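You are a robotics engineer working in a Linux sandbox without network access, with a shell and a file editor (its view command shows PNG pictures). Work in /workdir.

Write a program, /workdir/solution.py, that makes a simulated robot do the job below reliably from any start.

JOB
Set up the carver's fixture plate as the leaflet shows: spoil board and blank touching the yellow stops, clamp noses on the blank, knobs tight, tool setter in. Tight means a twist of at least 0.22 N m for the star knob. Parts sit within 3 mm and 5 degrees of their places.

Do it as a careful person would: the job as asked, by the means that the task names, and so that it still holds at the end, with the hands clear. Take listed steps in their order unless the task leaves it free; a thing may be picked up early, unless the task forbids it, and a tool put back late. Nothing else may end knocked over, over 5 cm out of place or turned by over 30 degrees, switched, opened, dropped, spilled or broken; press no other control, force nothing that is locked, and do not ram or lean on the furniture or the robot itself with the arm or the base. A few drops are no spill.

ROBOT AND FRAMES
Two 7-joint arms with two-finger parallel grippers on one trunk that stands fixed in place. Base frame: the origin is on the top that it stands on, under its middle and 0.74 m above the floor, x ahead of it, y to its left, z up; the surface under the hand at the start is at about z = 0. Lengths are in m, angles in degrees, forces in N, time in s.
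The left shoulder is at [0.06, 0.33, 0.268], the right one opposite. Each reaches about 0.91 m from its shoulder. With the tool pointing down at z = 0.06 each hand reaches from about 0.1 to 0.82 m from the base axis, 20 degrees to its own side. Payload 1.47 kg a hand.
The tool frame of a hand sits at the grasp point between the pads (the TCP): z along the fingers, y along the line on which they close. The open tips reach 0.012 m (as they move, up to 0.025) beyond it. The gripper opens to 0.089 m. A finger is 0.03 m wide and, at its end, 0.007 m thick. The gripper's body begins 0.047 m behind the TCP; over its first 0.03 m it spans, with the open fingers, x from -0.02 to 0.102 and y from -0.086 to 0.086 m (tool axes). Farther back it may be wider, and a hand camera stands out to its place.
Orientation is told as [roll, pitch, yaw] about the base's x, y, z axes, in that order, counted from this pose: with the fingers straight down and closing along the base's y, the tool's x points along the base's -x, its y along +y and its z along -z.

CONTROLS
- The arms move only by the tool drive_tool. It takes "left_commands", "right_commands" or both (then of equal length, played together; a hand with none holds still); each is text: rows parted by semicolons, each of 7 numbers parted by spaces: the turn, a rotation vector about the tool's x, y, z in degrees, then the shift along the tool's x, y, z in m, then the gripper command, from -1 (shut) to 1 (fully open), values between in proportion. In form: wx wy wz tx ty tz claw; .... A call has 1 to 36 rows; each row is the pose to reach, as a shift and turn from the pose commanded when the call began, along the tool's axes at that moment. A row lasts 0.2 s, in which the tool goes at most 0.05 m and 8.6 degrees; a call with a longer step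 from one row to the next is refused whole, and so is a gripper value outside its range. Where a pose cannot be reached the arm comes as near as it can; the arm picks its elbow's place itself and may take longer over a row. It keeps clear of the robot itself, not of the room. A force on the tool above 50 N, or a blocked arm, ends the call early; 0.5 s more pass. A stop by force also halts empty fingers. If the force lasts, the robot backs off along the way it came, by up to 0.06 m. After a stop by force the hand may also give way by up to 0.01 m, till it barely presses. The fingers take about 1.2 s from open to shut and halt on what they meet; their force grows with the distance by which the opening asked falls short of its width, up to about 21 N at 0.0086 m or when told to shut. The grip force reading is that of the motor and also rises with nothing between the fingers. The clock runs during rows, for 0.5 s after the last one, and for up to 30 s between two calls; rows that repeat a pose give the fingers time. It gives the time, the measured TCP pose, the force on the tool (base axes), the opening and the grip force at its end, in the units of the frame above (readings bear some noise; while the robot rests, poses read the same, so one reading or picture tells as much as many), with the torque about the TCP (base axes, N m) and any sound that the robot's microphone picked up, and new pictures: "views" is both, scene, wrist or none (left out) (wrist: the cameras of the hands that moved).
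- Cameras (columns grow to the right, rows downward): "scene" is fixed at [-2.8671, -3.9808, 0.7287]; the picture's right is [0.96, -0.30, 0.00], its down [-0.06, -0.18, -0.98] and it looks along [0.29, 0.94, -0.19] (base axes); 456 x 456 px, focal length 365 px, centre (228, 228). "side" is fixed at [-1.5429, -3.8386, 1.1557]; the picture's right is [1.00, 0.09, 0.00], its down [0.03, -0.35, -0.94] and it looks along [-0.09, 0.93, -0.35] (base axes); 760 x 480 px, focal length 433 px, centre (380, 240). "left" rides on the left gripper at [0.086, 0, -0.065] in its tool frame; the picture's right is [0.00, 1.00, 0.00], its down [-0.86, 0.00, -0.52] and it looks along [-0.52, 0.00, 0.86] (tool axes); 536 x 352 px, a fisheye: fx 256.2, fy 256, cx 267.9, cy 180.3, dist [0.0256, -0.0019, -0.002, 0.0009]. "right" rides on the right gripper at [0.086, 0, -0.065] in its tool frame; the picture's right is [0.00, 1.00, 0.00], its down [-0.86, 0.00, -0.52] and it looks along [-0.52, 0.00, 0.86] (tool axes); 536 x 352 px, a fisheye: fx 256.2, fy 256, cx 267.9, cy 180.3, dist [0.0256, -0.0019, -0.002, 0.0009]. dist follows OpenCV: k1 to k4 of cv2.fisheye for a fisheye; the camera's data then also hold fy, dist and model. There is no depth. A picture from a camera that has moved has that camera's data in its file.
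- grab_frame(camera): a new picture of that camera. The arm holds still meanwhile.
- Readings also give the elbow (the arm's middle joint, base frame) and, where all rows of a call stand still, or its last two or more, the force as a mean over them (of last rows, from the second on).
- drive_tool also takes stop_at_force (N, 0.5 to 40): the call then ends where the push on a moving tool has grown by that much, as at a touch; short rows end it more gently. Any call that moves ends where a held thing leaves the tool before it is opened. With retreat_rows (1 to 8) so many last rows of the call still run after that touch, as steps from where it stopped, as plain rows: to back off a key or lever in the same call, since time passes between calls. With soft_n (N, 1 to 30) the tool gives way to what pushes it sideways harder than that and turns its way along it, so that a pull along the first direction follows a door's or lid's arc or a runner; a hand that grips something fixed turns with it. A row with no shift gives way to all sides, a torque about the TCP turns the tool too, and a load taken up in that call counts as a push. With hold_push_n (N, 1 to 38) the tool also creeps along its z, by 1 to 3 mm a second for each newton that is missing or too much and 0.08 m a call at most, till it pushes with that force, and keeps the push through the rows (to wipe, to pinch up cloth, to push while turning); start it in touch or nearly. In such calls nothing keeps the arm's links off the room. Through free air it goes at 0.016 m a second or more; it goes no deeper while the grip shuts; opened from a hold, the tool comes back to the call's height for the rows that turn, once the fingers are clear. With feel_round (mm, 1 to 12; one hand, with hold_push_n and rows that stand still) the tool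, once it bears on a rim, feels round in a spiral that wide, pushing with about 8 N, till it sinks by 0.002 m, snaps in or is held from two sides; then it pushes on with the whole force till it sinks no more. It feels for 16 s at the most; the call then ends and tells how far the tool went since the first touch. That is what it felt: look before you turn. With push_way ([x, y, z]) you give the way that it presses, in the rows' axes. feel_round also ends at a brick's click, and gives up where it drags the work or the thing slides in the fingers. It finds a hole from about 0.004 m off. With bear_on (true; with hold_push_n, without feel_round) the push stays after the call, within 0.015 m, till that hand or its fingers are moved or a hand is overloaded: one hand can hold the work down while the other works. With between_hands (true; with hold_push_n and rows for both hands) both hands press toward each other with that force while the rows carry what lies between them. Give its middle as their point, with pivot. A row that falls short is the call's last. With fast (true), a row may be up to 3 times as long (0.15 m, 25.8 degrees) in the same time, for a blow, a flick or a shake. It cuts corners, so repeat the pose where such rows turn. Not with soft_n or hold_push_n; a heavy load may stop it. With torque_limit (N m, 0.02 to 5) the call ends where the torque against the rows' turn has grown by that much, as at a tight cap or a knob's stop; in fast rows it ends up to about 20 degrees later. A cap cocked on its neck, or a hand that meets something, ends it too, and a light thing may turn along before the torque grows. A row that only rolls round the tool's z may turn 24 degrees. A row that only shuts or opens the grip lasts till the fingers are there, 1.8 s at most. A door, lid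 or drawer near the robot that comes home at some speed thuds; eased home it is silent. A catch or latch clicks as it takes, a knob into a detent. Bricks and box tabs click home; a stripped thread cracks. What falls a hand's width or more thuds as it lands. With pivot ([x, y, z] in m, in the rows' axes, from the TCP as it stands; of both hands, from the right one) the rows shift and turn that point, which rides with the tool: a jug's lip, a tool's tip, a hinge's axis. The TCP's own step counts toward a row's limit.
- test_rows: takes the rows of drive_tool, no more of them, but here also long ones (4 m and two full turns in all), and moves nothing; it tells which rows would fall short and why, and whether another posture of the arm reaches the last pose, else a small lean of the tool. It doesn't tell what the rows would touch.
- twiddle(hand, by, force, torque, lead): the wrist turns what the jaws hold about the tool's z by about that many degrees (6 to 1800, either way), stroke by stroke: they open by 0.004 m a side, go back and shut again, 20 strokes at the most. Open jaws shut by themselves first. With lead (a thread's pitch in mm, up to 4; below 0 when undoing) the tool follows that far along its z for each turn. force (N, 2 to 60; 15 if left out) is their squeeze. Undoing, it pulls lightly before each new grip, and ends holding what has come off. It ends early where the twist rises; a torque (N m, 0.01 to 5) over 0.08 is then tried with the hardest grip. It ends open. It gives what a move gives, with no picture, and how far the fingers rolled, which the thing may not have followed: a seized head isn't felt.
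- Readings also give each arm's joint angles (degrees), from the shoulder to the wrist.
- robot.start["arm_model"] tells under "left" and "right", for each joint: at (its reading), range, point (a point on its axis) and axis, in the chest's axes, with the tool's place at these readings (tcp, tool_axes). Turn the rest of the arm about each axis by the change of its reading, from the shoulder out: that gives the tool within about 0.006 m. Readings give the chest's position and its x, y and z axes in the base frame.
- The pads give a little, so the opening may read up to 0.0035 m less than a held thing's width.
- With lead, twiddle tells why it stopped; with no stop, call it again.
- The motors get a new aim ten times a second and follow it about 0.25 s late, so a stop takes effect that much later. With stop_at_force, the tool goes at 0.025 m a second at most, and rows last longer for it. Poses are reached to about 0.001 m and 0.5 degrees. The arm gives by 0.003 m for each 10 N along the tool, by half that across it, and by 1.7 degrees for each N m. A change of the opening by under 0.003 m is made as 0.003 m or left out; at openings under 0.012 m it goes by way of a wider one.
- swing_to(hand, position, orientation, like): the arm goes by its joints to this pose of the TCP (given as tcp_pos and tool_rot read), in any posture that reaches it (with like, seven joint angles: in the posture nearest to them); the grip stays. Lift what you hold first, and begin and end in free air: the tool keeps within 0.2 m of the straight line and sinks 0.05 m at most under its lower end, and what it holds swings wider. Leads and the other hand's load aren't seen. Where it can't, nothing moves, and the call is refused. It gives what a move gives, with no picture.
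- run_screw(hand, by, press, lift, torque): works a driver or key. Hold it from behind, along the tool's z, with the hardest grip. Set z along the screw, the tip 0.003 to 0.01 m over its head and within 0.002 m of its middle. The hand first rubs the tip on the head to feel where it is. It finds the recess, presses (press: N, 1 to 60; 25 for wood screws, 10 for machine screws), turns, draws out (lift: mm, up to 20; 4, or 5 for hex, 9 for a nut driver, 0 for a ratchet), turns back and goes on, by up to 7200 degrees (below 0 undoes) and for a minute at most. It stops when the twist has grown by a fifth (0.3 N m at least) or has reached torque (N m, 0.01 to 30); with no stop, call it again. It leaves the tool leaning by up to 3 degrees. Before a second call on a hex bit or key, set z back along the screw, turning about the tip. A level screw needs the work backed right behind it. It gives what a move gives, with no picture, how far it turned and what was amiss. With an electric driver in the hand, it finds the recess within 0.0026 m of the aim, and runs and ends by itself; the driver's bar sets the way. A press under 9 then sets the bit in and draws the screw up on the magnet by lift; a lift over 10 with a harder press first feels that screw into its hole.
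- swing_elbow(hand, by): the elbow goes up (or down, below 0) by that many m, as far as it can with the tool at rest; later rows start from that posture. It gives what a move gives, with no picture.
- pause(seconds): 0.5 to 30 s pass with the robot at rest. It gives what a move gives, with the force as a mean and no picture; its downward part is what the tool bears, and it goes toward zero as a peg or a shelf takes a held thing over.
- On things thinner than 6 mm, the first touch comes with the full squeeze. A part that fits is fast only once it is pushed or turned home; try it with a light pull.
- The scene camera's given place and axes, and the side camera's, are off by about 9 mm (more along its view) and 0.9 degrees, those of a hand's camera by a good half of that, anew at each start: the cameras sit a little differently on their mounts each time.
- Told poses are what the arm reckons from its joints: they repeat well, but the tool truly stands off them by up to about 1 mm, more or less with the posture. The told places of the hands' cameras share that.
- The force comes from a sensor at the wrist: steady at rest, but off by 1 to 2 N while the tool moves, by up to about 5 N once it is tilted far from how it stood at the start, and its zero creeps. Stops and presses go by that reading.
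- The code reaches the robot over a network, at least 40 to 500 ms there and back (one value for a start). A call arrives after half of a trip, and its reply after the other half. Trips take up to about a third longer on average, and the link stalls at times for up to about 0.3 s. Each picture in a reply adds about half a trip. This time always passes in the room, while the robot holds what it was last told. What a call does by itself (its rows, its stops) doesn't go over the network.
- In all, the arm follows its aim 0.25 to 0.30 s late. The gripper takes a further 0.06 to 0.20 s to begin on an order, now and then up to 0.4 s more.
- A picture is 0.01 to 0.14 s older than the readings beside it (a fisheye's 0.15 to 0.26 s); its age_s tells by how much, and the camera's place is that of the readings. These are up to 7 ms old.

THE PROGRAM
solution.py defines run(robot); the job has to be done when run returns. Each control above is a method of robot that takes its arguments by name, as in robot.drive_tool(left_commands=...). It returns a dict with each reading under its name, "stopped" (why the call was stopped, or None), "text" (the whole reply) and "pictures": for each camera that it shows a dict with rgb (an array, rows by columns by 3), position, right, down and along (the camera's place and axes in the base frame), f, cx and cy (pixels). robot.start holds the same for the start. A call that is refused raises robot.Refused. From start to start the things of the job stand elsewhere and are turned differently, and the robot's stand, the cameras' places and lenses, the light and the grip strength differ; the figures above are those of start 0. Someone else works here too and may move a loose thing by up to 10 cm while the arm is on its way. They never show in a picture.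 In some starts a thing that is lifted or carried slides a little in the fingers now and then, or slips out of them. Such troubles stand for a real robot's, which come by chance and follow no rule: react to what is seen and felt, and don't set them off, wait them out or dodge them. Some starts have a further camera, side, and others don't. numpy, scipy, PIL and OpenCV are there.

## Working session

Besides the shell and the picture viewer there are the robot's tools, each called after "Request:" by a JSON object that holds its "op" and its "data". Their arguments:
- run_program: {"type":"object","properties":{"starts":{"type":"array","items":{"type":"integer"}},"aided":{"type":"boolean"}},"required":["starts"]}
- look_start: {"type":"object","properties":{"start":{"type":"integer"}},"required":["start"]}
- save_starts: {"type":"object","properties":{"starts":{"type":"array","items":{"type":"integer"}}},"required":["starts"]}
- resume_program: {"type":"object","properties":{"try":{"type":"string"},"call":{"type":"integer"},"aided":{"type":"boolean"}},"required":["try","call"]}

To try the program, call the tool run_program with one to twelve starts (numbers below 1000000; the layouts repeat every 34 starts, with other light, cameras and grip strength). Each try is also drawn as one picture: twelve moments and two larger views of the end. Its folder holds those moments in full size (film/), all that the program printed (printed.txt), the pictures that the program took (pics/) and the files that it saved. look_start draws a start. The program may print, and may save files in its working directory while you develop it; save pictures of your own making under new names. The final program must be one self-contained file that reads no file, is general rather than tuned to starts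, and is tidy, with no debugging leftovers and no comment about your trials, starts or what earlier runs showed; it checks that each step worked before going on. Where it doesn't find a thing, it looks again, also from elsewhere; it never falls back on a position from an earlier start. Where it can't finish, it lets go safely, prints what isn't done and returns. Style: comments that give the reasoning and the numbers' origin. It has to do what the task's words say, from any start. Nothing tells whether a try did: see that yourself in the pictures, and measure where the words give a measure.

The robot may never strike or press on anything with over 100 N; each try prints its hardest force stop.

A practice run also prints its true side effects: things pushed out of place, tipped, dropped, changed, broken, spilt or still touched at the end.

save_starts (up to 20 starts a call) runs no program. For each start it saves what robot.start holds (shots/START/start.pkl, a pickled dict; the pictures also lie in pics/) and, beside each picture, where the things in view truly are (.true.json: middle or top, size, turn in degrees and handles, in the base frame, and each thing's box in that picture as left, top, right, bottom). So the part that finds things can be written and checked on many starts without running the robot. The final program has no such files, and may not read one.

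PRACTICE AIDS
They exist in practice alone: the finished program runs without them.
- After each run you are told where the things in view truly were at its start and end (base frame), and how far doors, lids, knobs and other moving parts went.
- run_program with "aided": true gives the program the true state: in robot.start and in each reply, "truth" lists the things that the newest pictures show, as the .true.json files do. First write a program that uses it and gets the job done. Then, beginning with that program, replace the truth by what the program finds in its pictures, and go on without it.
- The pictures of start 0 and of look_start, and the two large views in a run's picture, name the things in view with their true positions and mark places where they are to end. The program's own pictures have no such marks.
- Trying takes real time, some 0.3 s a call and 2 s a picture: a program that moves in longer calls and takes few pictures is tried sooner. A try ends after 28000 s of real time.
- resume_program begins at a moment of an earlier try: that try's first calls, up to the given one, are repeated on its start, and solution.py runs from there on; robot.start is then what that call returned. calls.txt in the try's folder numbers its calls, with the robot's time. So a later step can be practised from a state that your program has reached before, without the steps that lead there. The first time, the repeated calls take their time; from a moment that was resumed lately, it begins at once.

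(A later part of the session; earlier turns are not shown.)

View /workdir/v/p.png

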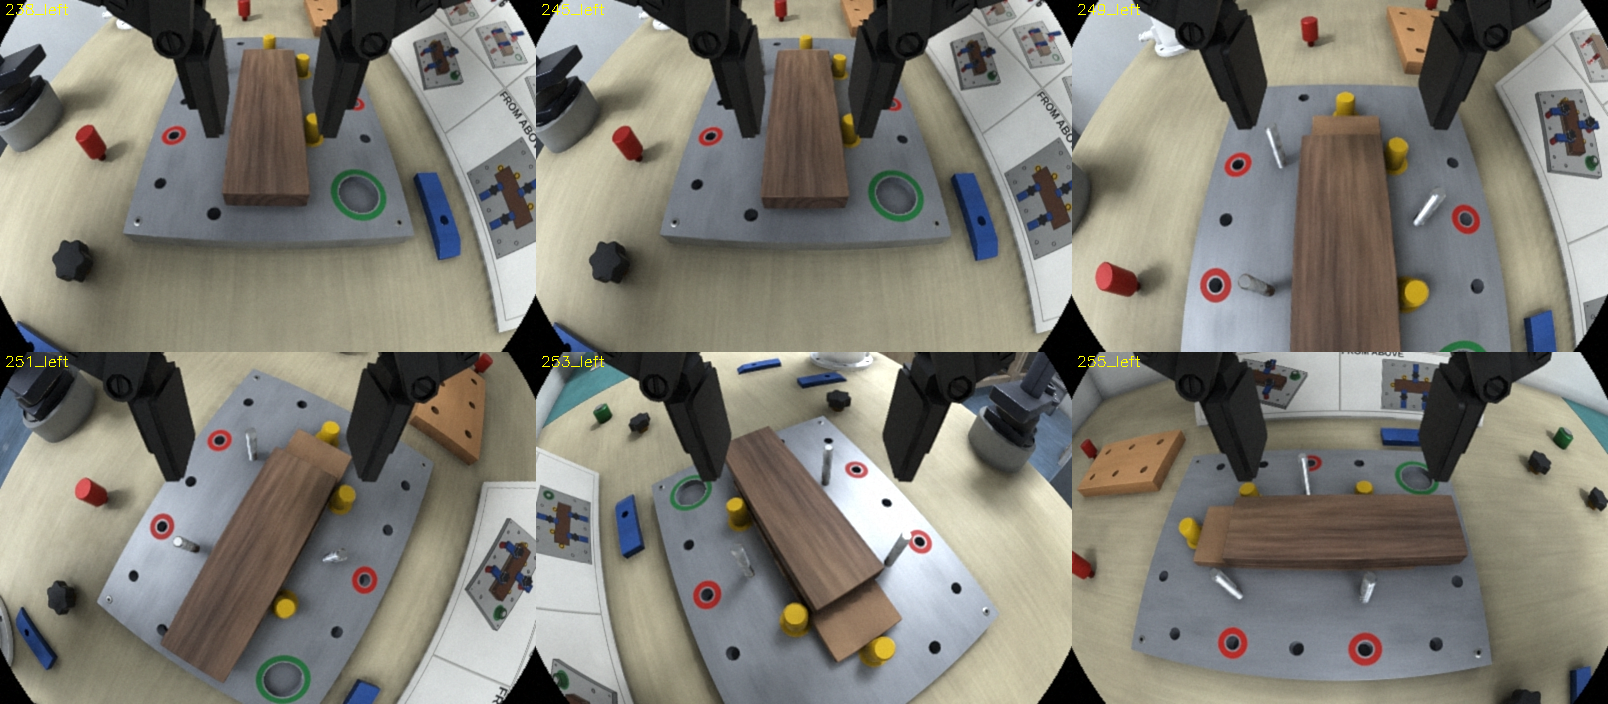

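```bash
cd /workdir && cmp solution.py /tmp/final_e.py && echo same && wc -l solution.py && ls | head -80
```

```text
same
2504 solution.py
__pycache__
a1.txt
a2.txt
ba.pkl
ba.py
ba2.py
base.py
build.sh
cam.py
carve.py
carve_left.pkl
carve_right.pkl
cases
cl.py
col.py
dims.py
dry.py
e1.py
e2.py
e3.py
e4.py
e5.py
e6.py
e7.py
e8.py
e9.py
e_a.py
e_x.py
ed.py
endg.py
endm.py
fin.py
kin.py
knobs.pkl
lay.py
lib.py
m6.py
mk_resume.py
mont.py
mp.py
pf.py
pics
pv.py
rp.py
runs
seq.py
sheet.py
shots
solution.py
src
start0
t1.py
t10.py
t100.py
t101.py
t102.py
t103.py
t104.py
t105.py
t106.py
t107.py
t108.py
t11.py
t12.py
t13.py
t14.py
t15.py
t16.py
t17.py
t18.py
t19.py
t2.py
t20.py
t21.py
t22.py
t23.py
t24.py
t25.py
t26.py
```

Request:
{"op": "run_program", "data": {"starts": [708,709,710,711,712,713,714,715]}}

```text
start 708: the program ran to its end; ended at 1342 s after 468 calls; force stops 0; side effects: none; picture: runs/061_start708/film.png
truly, at the start (base frame, m): yellow stop middle [0.115, -0.03, 0.018], turned 137.0 degrees; red heel post middle [0.098, 0.042, 0.021], turned 162.0 degrees; blue strap clamp middle [0.149, -0.23, 0.005], turned 44.0 degrees; yellow stop middle [0.139, 0.049, 0.018], turned -135.0 degrees; red heel post middle [0.239, 0.11, 0.021], turned 150.0 degrees; blue strap clamp middle [0.194, -0.546, 0.005], turned -1.0 degrees; yellow stop middle [0.566, 0.069, 0.018], turned -165.0 degrees; red heel post middle [0.34, 0.32, 0.021], turned 145.0 degrees; blue strap clamp middle [0.447, -0.406, 0.005], turned -26.0 degrees; spoil board middle [0.254, 0.204, 0.005], turned -91.0 degrees; thick carving blank middle [0.344, 0.188, 0.009], turned -99.0 degrees; star knob middle [0.377, -0.29, 0.012], turned 3.0 degrees; star knob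 middle [0.343, -0.372, 0.012], turned -40.0 degrees; star knob middle [0.427, -0.508, 0.012], turned 116.0 degrees; leaflet middle [0.61, -0.195, 0.133], turned -94.0 degrees; drilled post block middle [0.453, 0.173, 0.01], turned -90.0 degrees
truly, at the end (base frame, m): yellow stop middle [0.37, -0.052, 0.023], turned -164.0 degrees; red heel post middle [0.245, -0.15, 0.026], turned 127.0 degrees; blue strap clamp middle [0.392, -0.102, 0.051], turned 90.0 degrees; yellow stop middle [0.333, -0.003, 0.023], turned -148.0 degrees; red heel post middle [0.245, -0.054, 0.026], turned -170.0 degrees; blue strap clamp middle [0.274, -0.054, 0.051], turned -90.0 degrees; yellow stop middle [0.37, -0.152, 0.023], turned 154.0 degrees; blue strap clamp middle [0.275, -0.15, 0.051], turned -90.0 degrees; spoil board middle [0.334, -0.101, 0.023], turned -90.0 degrees; thick carving blank middle [0.334, -0.101, 0.037], turned -90.0 degrees; green tool setter middle [0.404, -0.21, 0.026], turned 174.0 degrees; star knob middle [0.383, -0.102, 0.067], turned -178.0 degrees; star knob middle [0.283, -0.15, 0.067], turned 87.0 degrees; star knob middle [0.283, -0.054, 0.067], turned -31.0 degrees
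spoil board: it does not sit in the fingers as planned.
strap clamp: there is no room to set it down as it is held.
strap clamp: the right arm was stopped on its way: stopped (right hand): the held thing left the tool; the commanded pose is now the measured one.
The fixture is set up.

start 709: the program ran to its end; ended at 1313 s after 433 calls; force stops 0; side effects: none; picture: runs/061_start709/film.png
truly, at the start (base frame, m): yellow stop middle [0.559, 0.237, 0.018], turned -150.0 degrees; red heel post middle [0.442, 0.331, 0.021], turned 4.0 degrees; blue strap clamp middle [0.24, -0.579, 0.005], turned 127.0 degrees; yellow stop middle [0.451, -0.017, 0.018], turned 37.0 degrees; red heel post middle [0.514, 0.335, 0.021], turned 173.0 degrees; blue strap clamp middle [0.464, -0.39, 0.005], turned -158.0 degrees; yellow stop middle [0.473, 0.294, 0.018], turned -4.0 degrees; red heel post middle [0.475, 0.032, 0.021], turned -171.0 degrees; blue strap clamp middle [0.273, -0.399, 0.005], turned 164.0 degrees; spoil board middle [0.151, 0.177, 0.005], turned 100.0 degrees; thick carving blank middle [0.338, 0.201, 0.009], turned -87.0 degrees; green tool setter middle [0.198, -0.311, 0.016], turned 173.0 degrees; star knob middle [0.147, -0.201, 0.012], turned -122.0 degrees; star knob middle [0.386, -0.341, 0.012], turned 17.0 degrees; star knob middle [0.257, -0.293, 0.012], turned 134.0 degrees; drilled post block middle [0.453, 0.173, 0.01], turned -90.0 degrees
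truly, at the end (base frame, m): yellow stop middle [0.333, -0.003, 0.023], turned 124.0 degrees; blue strap clamp middle [0.274, -0.15, 0.051], turned -90.0 degrees; yellow stop middle [0.37, -0.152, 0.023], turned 11.0 degrees; red heel post middle [0.421, -0.102, 0.026], turned 118.0 degrees; blue strap clamp middle [0.274, -0.054, 0.051], turned -91.0 degrees; yellow stop middle [0.37, -0.052, 0.023], turned -79.0 degrees; red heel post middle [0.245, -0.15, 0.026], turned 161.0 degrees; blue strap clamp middle [0.392, -0.102, 0.051], turned 90.0 degrees; spoil board middle [0.334, -0.101, 0.023], turned -90.0 degrees; thick carving blank middle [0.334, -0.102, 0.037], turned -90.0 degrees; green tool setter middle [0.403, -0.211, 0.026], turned 179.0 degrees; star knob middle [0.283, -0.15, 0.067], turned -125.0 degrees; star knob middle [0.283, -0.054, 0.067], turned -168.0 degrees; star knob middle [0.383, -0.102, 0.067], turned -91.0 degrees
star knob: the fingers did not close on it.
The fixture is set up.

start 710: the program ran to its end; ended at 1281 s after 429 calls; force stops 0; side effects: none; picture: runs/061_start710/film.png
truly, at the start (base frame, m): yellow stop middle [0.572, 0.292, 0.018], turned -116.0 degrees; red heel post middle [0.253, 0.332, 0.021], turned -126.0 degrees; blue strap clamp middle [0.479, -0.393, 0.005], turned -51.0 degrees; yellow stop middle [0.289, 0.159, 0.018], turned -55.0 degrees; red heel post middle [0.46, -0.067, 0.021], turned -29.0 degrees; blue strap clamp middle [0.345, -0.218, 0.005], turned 78.0 degrees; yellow stop middle [0.457, 0.01, 0.018], turned 126.0 degrees; red heel post middle [0.538, 0.28, 0.011], turned 92.0 degrees; blue strap clamp middle [0.494, -0.142, 0.005], turned 179.0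 degrees; spoil board middle [0.178, 0.187, 0.005], turned -96.0 degrees; thick carving blank middle [0.346, 0.273, 0.009], turned -91.0 degrees; green tool setter middle [0.161, 0.01, 0.016], turned -59.0 degrees; star knob middle [0.497, -0.306, 0.012], turned -25.0 degrees; star knob middle [0.337, -0.31, 0.012], turned -59.0 degrees; star knob middle [0.357, -0.377, 0.012], turned 111.0 degrees; drilled post block middle [0.448, 0.28, 0.01], turned -88.0 degrees
truly, at the end (base frame, m): yellow stop middle [0.333, 0.097, 0.023], turned -149.0 degrees; red heel post middle [0.421, -0.002, 0.026], turned 177.0 degrees; blue strap clamp middle [0.274, -0.05, 0.051], turned -90.0 degrees; yellow stop middle [0.37, 0.049, 0.023], turned -101.0 degrees; blue strap clamp middle [0.392, -0.001, 0.051], turned 90.0 degrees; yellow stop middle [0.37, -0.051, 0.023], turned 98.0 degrees; red heel post middle [0.245, -0.05, 0.026], turned 134.0 degrees; blue strap clamp middle [0.274, 0.046, 0.051], turned -89.0 degrees; spoil board middle [0.334, -0.001, 0.023], turned 90.0 degrees; thick carving blank middle [0.334, -0.001, 0.037], turned -90.0 degrees; green tool setter middle [0.404, -0.11, 0.026], turned -100.0 degrees; star knob middle [0.383, -0.002, 0.067], turned 122.0 degrees; star knob middle [0.283, 0.046, 0.067], turned 59.0 degrees; star knob middle [0.283, -0.05, 0.067], turned -78.0 degrees
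The fixture is set up.

start 711: the program ran to its end; ended at 1356 s after 462 calls; force stops 0; side effects: none; picture: runs/061_start711/film.png
truly, at the start (base frame, m): yellow stop middle [0.619, 0.387, 0.018], turned -58.0 degrees; red heel post middle [0.44, 0.355, 0.021], turned 79.0 degrees; blue strap clamp middle [0.155, 0.237, 0.005], turned -180.0 degrees; yellow stop middle [0.619, 0.476, 0.018], turned -62.0 degrees; red heel post middle [0.546, 0.442, 0.011], turned -86.0 degrees; blue strap clamp middle [0.103, -0.003, 0.005], turned 75.0 degrees; yellow stop middle [0.612, 0.521, 0.018], turned 117.0 degrees; red heel post middle [0.377, 0.355, 0.021], turned -14.0 degrees; blue strap clamp middle [0.428, -0.183, 0.005], turned 134.0 degrees; spoil board middle [0.154, 0.464, 0.005], turned -102.0 degrees; thick carving blank middle [0.314, 0.491, 0.009], turned -70.0 degrees; green tool setter middle [0.315, -0.027, 0.016], turned 67.0 degrees; star knob middle [0.141, -0.098, 0.012], turned 133.0 degrees; star knob middle [0.404, -0.004, 0.012], turned -114.0 degrees; star knob middle [0.196, -0.016, 0.012], turned 49.0 degrees; leaflet middle [0.602, 0.141, 0.133], turned -93.0 degrees
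truly, at the end (base frame, m): yellow stop middle [0.37, 0.148, 0.023], turned -167.0 degrees; red heel post middle [0.421, 0.198, 0.026], turned -26.0 degrees; blue strap clamp middle [0.393, 0.199, 0.051], turned 89.0 degrees; yellow stop middle [0.37, 0.248, 0.023], turned -124.0 degrees; red heel post middle [0.245, 0.15, 0.026], turned 125.0 degrees; blue strap clamp middle [0.274, 0.15, 0.051], turned -91.0 degrees; red heel post middle [0.245, 0.246, 0.026], turned -17.0 degrees; blue strap clamp middle [0.274, 0.247, 0.051], turned -90.0 degrees; spoil board middle [0.334, 0.199, 0.023], turned -90.0 degrees; thick carving blank middle [0.334, 0.198, 0.037], turned -90.0 degrees; green tool setter middle [0.403, 0.09, 0.026], turned 107.0 degrees; star knob middle [0.283, 0.246, 0.067], turned -119.0 degrees; star knob middle [0.283, 0.15, 0.067], turned 42.0 degrees; star knob middle [0.383, 0.198, 0.067], turned -135.0 degrees
The fixture is set up.

start 712: the program ran to its end; ended at 1458 s after 520 calls; force stops 0; side effects: none; picture: runs/061_start712/film.png
truly, at the start (base frame, m): yellow stop middle [0.229, 0.55, 0.018], turned 9.0 degrees; red heel post middle [0.532, 0.613, 0.021], turned 158.0 degrees; blue strap clamp middle [0.224, -0.289, 0.005], turned -14.0 degrees; yellow stop middle [0.178, 0.544, 0.018], turned 7.0 degrees; red heel post middle [0.48, 0.365, 0.011], turned -2.0 degrees; blue strap clamp middle [0.099, -0.102, 0.005], turned -61.0 degrees; yellow stop middle [0.569, 0.538, 0.018], turned -57.0 degrees; red heel post middle [0.177, 0.329, 0.011], turned -100.0 degrees; blue strap clamp middle [0.412, -0.023, 0.005], turned 9.0 degrees; spoil board middle [0.185, 0.464, 0.005], turned -179.0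 degrees; thick carving blank middle [0.333, 0.463, 0.009], turned -95.0 degrees; green tool setter middle [0.252, -0.092, 0.016], turned -50.0 degrees; star knob middle [0.097, 0.191, 0.012], turned 43.0 degrees; star knob middle [0.179, 0.092, 0.012], turned 74.0 degrees; star knob middle [0.317, -0.115, 0.012], turned 75.0 degrees; leaflet middle [0.622, 0.168, 0.133], turned -90.0 degrees
truly, at the end (base frame, m): yellow stop middle [0.37, 0.248, 0.023], turned -80.0 degrees; red heel post middle [0.421, 0.198, 0.026], turned 88.0 degrees; blue strap clamp middle [0.274, 0.149, 0.051], turned -90.0 degrees; yellow stop middle [0.37, 0.148, 0.023], turned -99.0 degrees; red heel post middle [0.245, 0.246, 0.026], turned 136.0 degrees; blue strap clamp middle [0.393, 0.199, 0.051], turned 90.0 degrees; red heel post middle [0.245, 0.15, 0.026], turned 76.0 degrees; blue strap clamp middle [0.274, 0.246, 0.051], turned -90.0 degrees; spoil board middle [0.334, 0.198, 0.023], turned -90.0 degrees; thick carving blank middle [0.334, 0.197, 0.037], turned 90.0 degrees; green tool setter middle [0.404, 0.09, 0.026], turned -59.0 degrees; star knob middle [0.283, 0.15, 0.067], turned 53.0 degrees; star knob middle [0.383, 0.198, 0.067], turned -116.0 degrees; star knob middle [0.283, 0.246, 0.067], turned -145.0 degrees
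blank: it did not come up with the hand.
red heel post: it did not come up with the hand.
tool setter: it did not come up with the hand.
The fixture is set up.

start 713: the program ran to its end; ended at 1313 s after 445 calls; force stops 0; side effects: none; picture: runs/061_start713/film.png
truly, at the start (base frame, m): yellow stop middle [0.563, 0.42, 0.018], turned 31.0 degrees; red heel post middle [0.321, 0.536, 0.021], turned 82.0 degrees; blue strap clamp middle [0.201, -0.126, 0.005], turned -1.0 degrees; yellow stop middle [0.536, 0.365, 0.008], turned -94.0 degrees; red heel post middle [0.365, 0.517, 0.021], turned -172.0 degrees; blue strap clamp middle [0.17, -0.02, 0.005], turned 127.0 degrees; yellow stop middle [0.498, 0.247, 0.018], turned -126.0 degrees; red heel post middle [0.259, 0.306, 0.021], turned -90.0 degrees; blue strap clamp middle [0.161, 0.158, 0.005], turned 164.0 degrees; spoil board middle [0.206, 0.403, 0.005], turned 170.0 degrees; thick carving blank middle [0.349, 0.398, 0.009], turned -92.0 degrees; green tool setter middle [0.356, -0.135, 0.016], turned -84.0 degrees; star knob middle [0.2, -0.269, 0.012], turned 4.0 degrees; star knob middle [0.486, 0.165, 0.012], turned 73.0 degrees; star knob middle [0.282, -0.103, 0.012], turned -34.0 degrees; leaflet middle [0.627, 0.068, 0.133], turned -90.0 degrees
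truly, at the end (base frame, m): yellow stop middle [0.333, 0.197, 0.023], turned -34.0 degrees; red heel post middle [0.245, 0.05, 0.026], turned -105.0 degrees; blue strap clamp middle [0.274, 0.05, 0.051], turned -90.0 degrees; yellow stop middle [0.37, 0.048, 0.023], turned 124.0 degrees; red heel post middle [0.246, 0.146, 0.026], turned 78.0 degrees; blue strap clamp middle [0.273, 0.146, 0.051], turned -90.0 degrees; yellow stop middle [0.37, 0.148, 0.023], turned 148.0 degrees; red heel post middle [0.421, 0.098, 0.026], turned -99.0 degrees; blue strap clamp middle [0.393, 0.098, 0.051], turned 90.0 degrees; spoil board middle [0.334, 0.099, 0.023], turned -90.0 degrees; thick carving blank middle [0.334, 0.099, 0.037], turned 90.0 degrees; green tool setter middle [0.403, -0.01, 0.026], turned -100.0 degrees; star knob middle [0.283, 0.05, 0.067], turned 41.0 degrees; star knob middle [0.283, 0.146, 0.067], turned -150.0 degrees; star knob middle [0.383, 0.098, 0.067], turned 62.0 degrees
spoil board: the hand met something on its way down.
The fixture is set up.

start 714: the program ran to its end; ended at 1399 s after 493 calls; force stops 0; side effects: none; picture: runs/061_start714/film.png
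truly, at the start (base frame, m): yellow stop middle [0.533, 0.228, 0.008], turned -79.0 degrees; red heel post middle [0.614, 0.264, 0.021], turned 148.0 degrees; blue strap clamp middle [0.474, -0.451, 0.005], turned -41.0 degrees; yellow stop middle [0.325, 0.307, 0.018], turned 171.0 degrees; red heel post middle [0.186, -0.003, 0.011], turned 91.0 degrees; blue strap clamp middle [0.34, -0.363, 0.005], turned 128.0 degrees; yellow stop middle [0.629, 0.112, 0.018], turned 94.0 degrees; red heel post middle [0.445, 0.329, 0.021], turned 36.0 degrees; blue strap clamp middle [0.16, -0.243, 0.005], turned 8.0 degrees; spoil board middle [0.095, 0.149, 0.005], turned 168.0 degrees; thick carving blank middle [0.346, 0.154, 0.009], turned -84.0 degrees; green tool setter middle [0.168, -0.48, 0.016], turned 41.0 degrees; star knob middle [0.363, -0.462, 0.012], turned 110.0 degrees; star knob middle [0.417, -0.549, 0.012], turned 112.0 degrees; star knob middle [0.175, -0.375, 0.012], turned -22.0 degrees; leaflet middle [0.581, -0.148, 0.133], turned -91.0 degrees
truly, at the end (base frame, m): blue strap clamp middle [0.274, -0.151, 0.051], turned -90.0 degrees; red heel post middle [0.245, -0.15, 0.026], turned -62.0 degrees; blue strap clamp middle [0.273, -0.054, 0.051], turned -90.0 degrees; yellow stop middle [0.37, -0.051, 0.023], turned -24.0 degrees; red heel post middle [0.245, -0.054, 0.026], turned -106.0 degrees; blue strap clamp middle [0.392, -0.101, 0.051], turned 90.0 degrees; spoil board middle [0.334, -0.101, 0.023], turned -90.0 degrees; thick carving blank middle [0.334, -0.102, 0.037], turned -90.0 degrees; green tool setter middle [0.403, -0.21, 0.026], turned 150.0 degrees; star knob middle [0.283, -0.054, 0.067], turned -17.0 degrees; star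 knob middle [0.383, -0.102, 0.067], turned -60.0 degrees; star knob middle [0.283, -0.15, 0.067], turned 116.0 degrees
strap clamp: the fingers did not close on it.
The fixture is set up.

start 715: the program ran to its end; ended at 1296 s after 436 calls; force stops 0; side effects: none; picture: runs/061_start715/film.png
truly, at the start (base frame, m): yellow stop middle [0.196, 0.234, 0.008], turned 89.0 degrees; red heel post middle [0.52, 0.29, 0.021], turned -87.0 degrees; blue strap clamp middle [0.346, -0.371, 0.005], turned -26.0 degrees; yellow stop middle [0.456, 0.158, 0.018], turned -63.0 degrees; red heel post middle [0.081, 0.175, 0.021], turned 96.0 degrees; blue strap clamp middle [0.13, -0.034, 0.005], turned -20.0 degrees; yellow stop middle [0.495, 0.15, 0.018], turned -52.0 degrees; red heel post middle [0.472, 0.003, 0.021], turned -142.0 degrees; blue strap clamp middle [0.448, -0.235, 0.005], turned 148.0 degrees; spoil board middle [0.27, 0.275, 0.005], turned -90.0 degrees; thick carving blank middle [0.355, 0.272, 0.009], turned -92.0 degrees; green tool setter middle [0.517, -0.429, 0.016], turned 91.0 degrees; star knob middle [0.474, -0.079, 0.012], turned 124.0 degrees; star knob middle [0.36, -0.25, 0.012], turned 33.0 degrees; star knob middle [0.161, -0.295, 0.012], turned 38.0 degrees; leaflet middle [0.626, -0.028, 0.133], turned -88.0 degrees
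truly, at the end (base frame, m): yellow stop middle [0.37, -0.052, 0.023], turned 45.0 degrees; red heel post middle [0.421, -0.002, 0.026], turned -101.0 degrees; blue strap clamp middle [0.274, -0.05, 0.051], turned -90.0 degrees; yellow stop middle [0.333, 0.097, 0.023], turned 15.0 degrees; red heel post middle [0.245, 0.046, 0.026], turned 166.0 degrees; blue strap clamp middle [0.392, -0.001, 0.051], turned 89.0 degrees; yellow stop middle [0.37, 0.048, 0.023], turned -54.0 degrees; red heel post middle [0.245, -0.049, 0.026], turned 165.0 degrees; blue strap clamp middle [0.273, 0.047, 0.051], turned -90.0 degrees; spoil board middle [0.334, -0.001, 0.023], turned -90.0 degrees; thick carving blank middle [0.334, -0.002, 0.037], turned -90.0 degrees; green tool setter middle [0.403, -0.11, 0.026], turned 120.0 degrees; star knob middle [0.283, 0.046, 0.067], turned -151.0 degrees; star knob middle [0.383, -0.002, 0.067], turned 148.0 degrees; star knob middle [0.283, -0.05, 0.067], turned 68.0 degrees
The fixture is set up.
```

```bash
cd /workdir && export OMP_NUM_THREADS=1 && cat endg.py && python3 endg.py '061_*' v/e.png && cat runs/061_start708/printed.txt
```

```text
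import sys,glob,cv2,numpy as np,os
runs=sorted(glob.glob('runs/'+sys.argv[1]))
ims=[]
for r in runs:
    p=sorted(glob.glob(r+'/pics/*.png'),key=lambda p:int(os.path.basename(p).split('_')[0]))[-1]
    i=cv2.resize(cv2.imread(p),(536,352))
    cv2.putText(i,r[5:]+' '+os.path.basename(p),(60,14),0,.45,(0,255,255),1)
    ims.append(i)
while len(ims)%3: ims.append(np.zeros_like(ims[0]))
cv2.imwrite(sys.argv[2],np.vstack([np.hstack(ims[k:k+3]) for k in range(0,len(ims),3)]))
spoil board: it does not sit in the fingers as planned.
strap clamp: there is no room to set it down as it is held.
strap clamp: the right arm was stopped on its way: stopped (right hand): the held thing left the tool; the commanded pose is now the measured one.
The fixture is set up.
```

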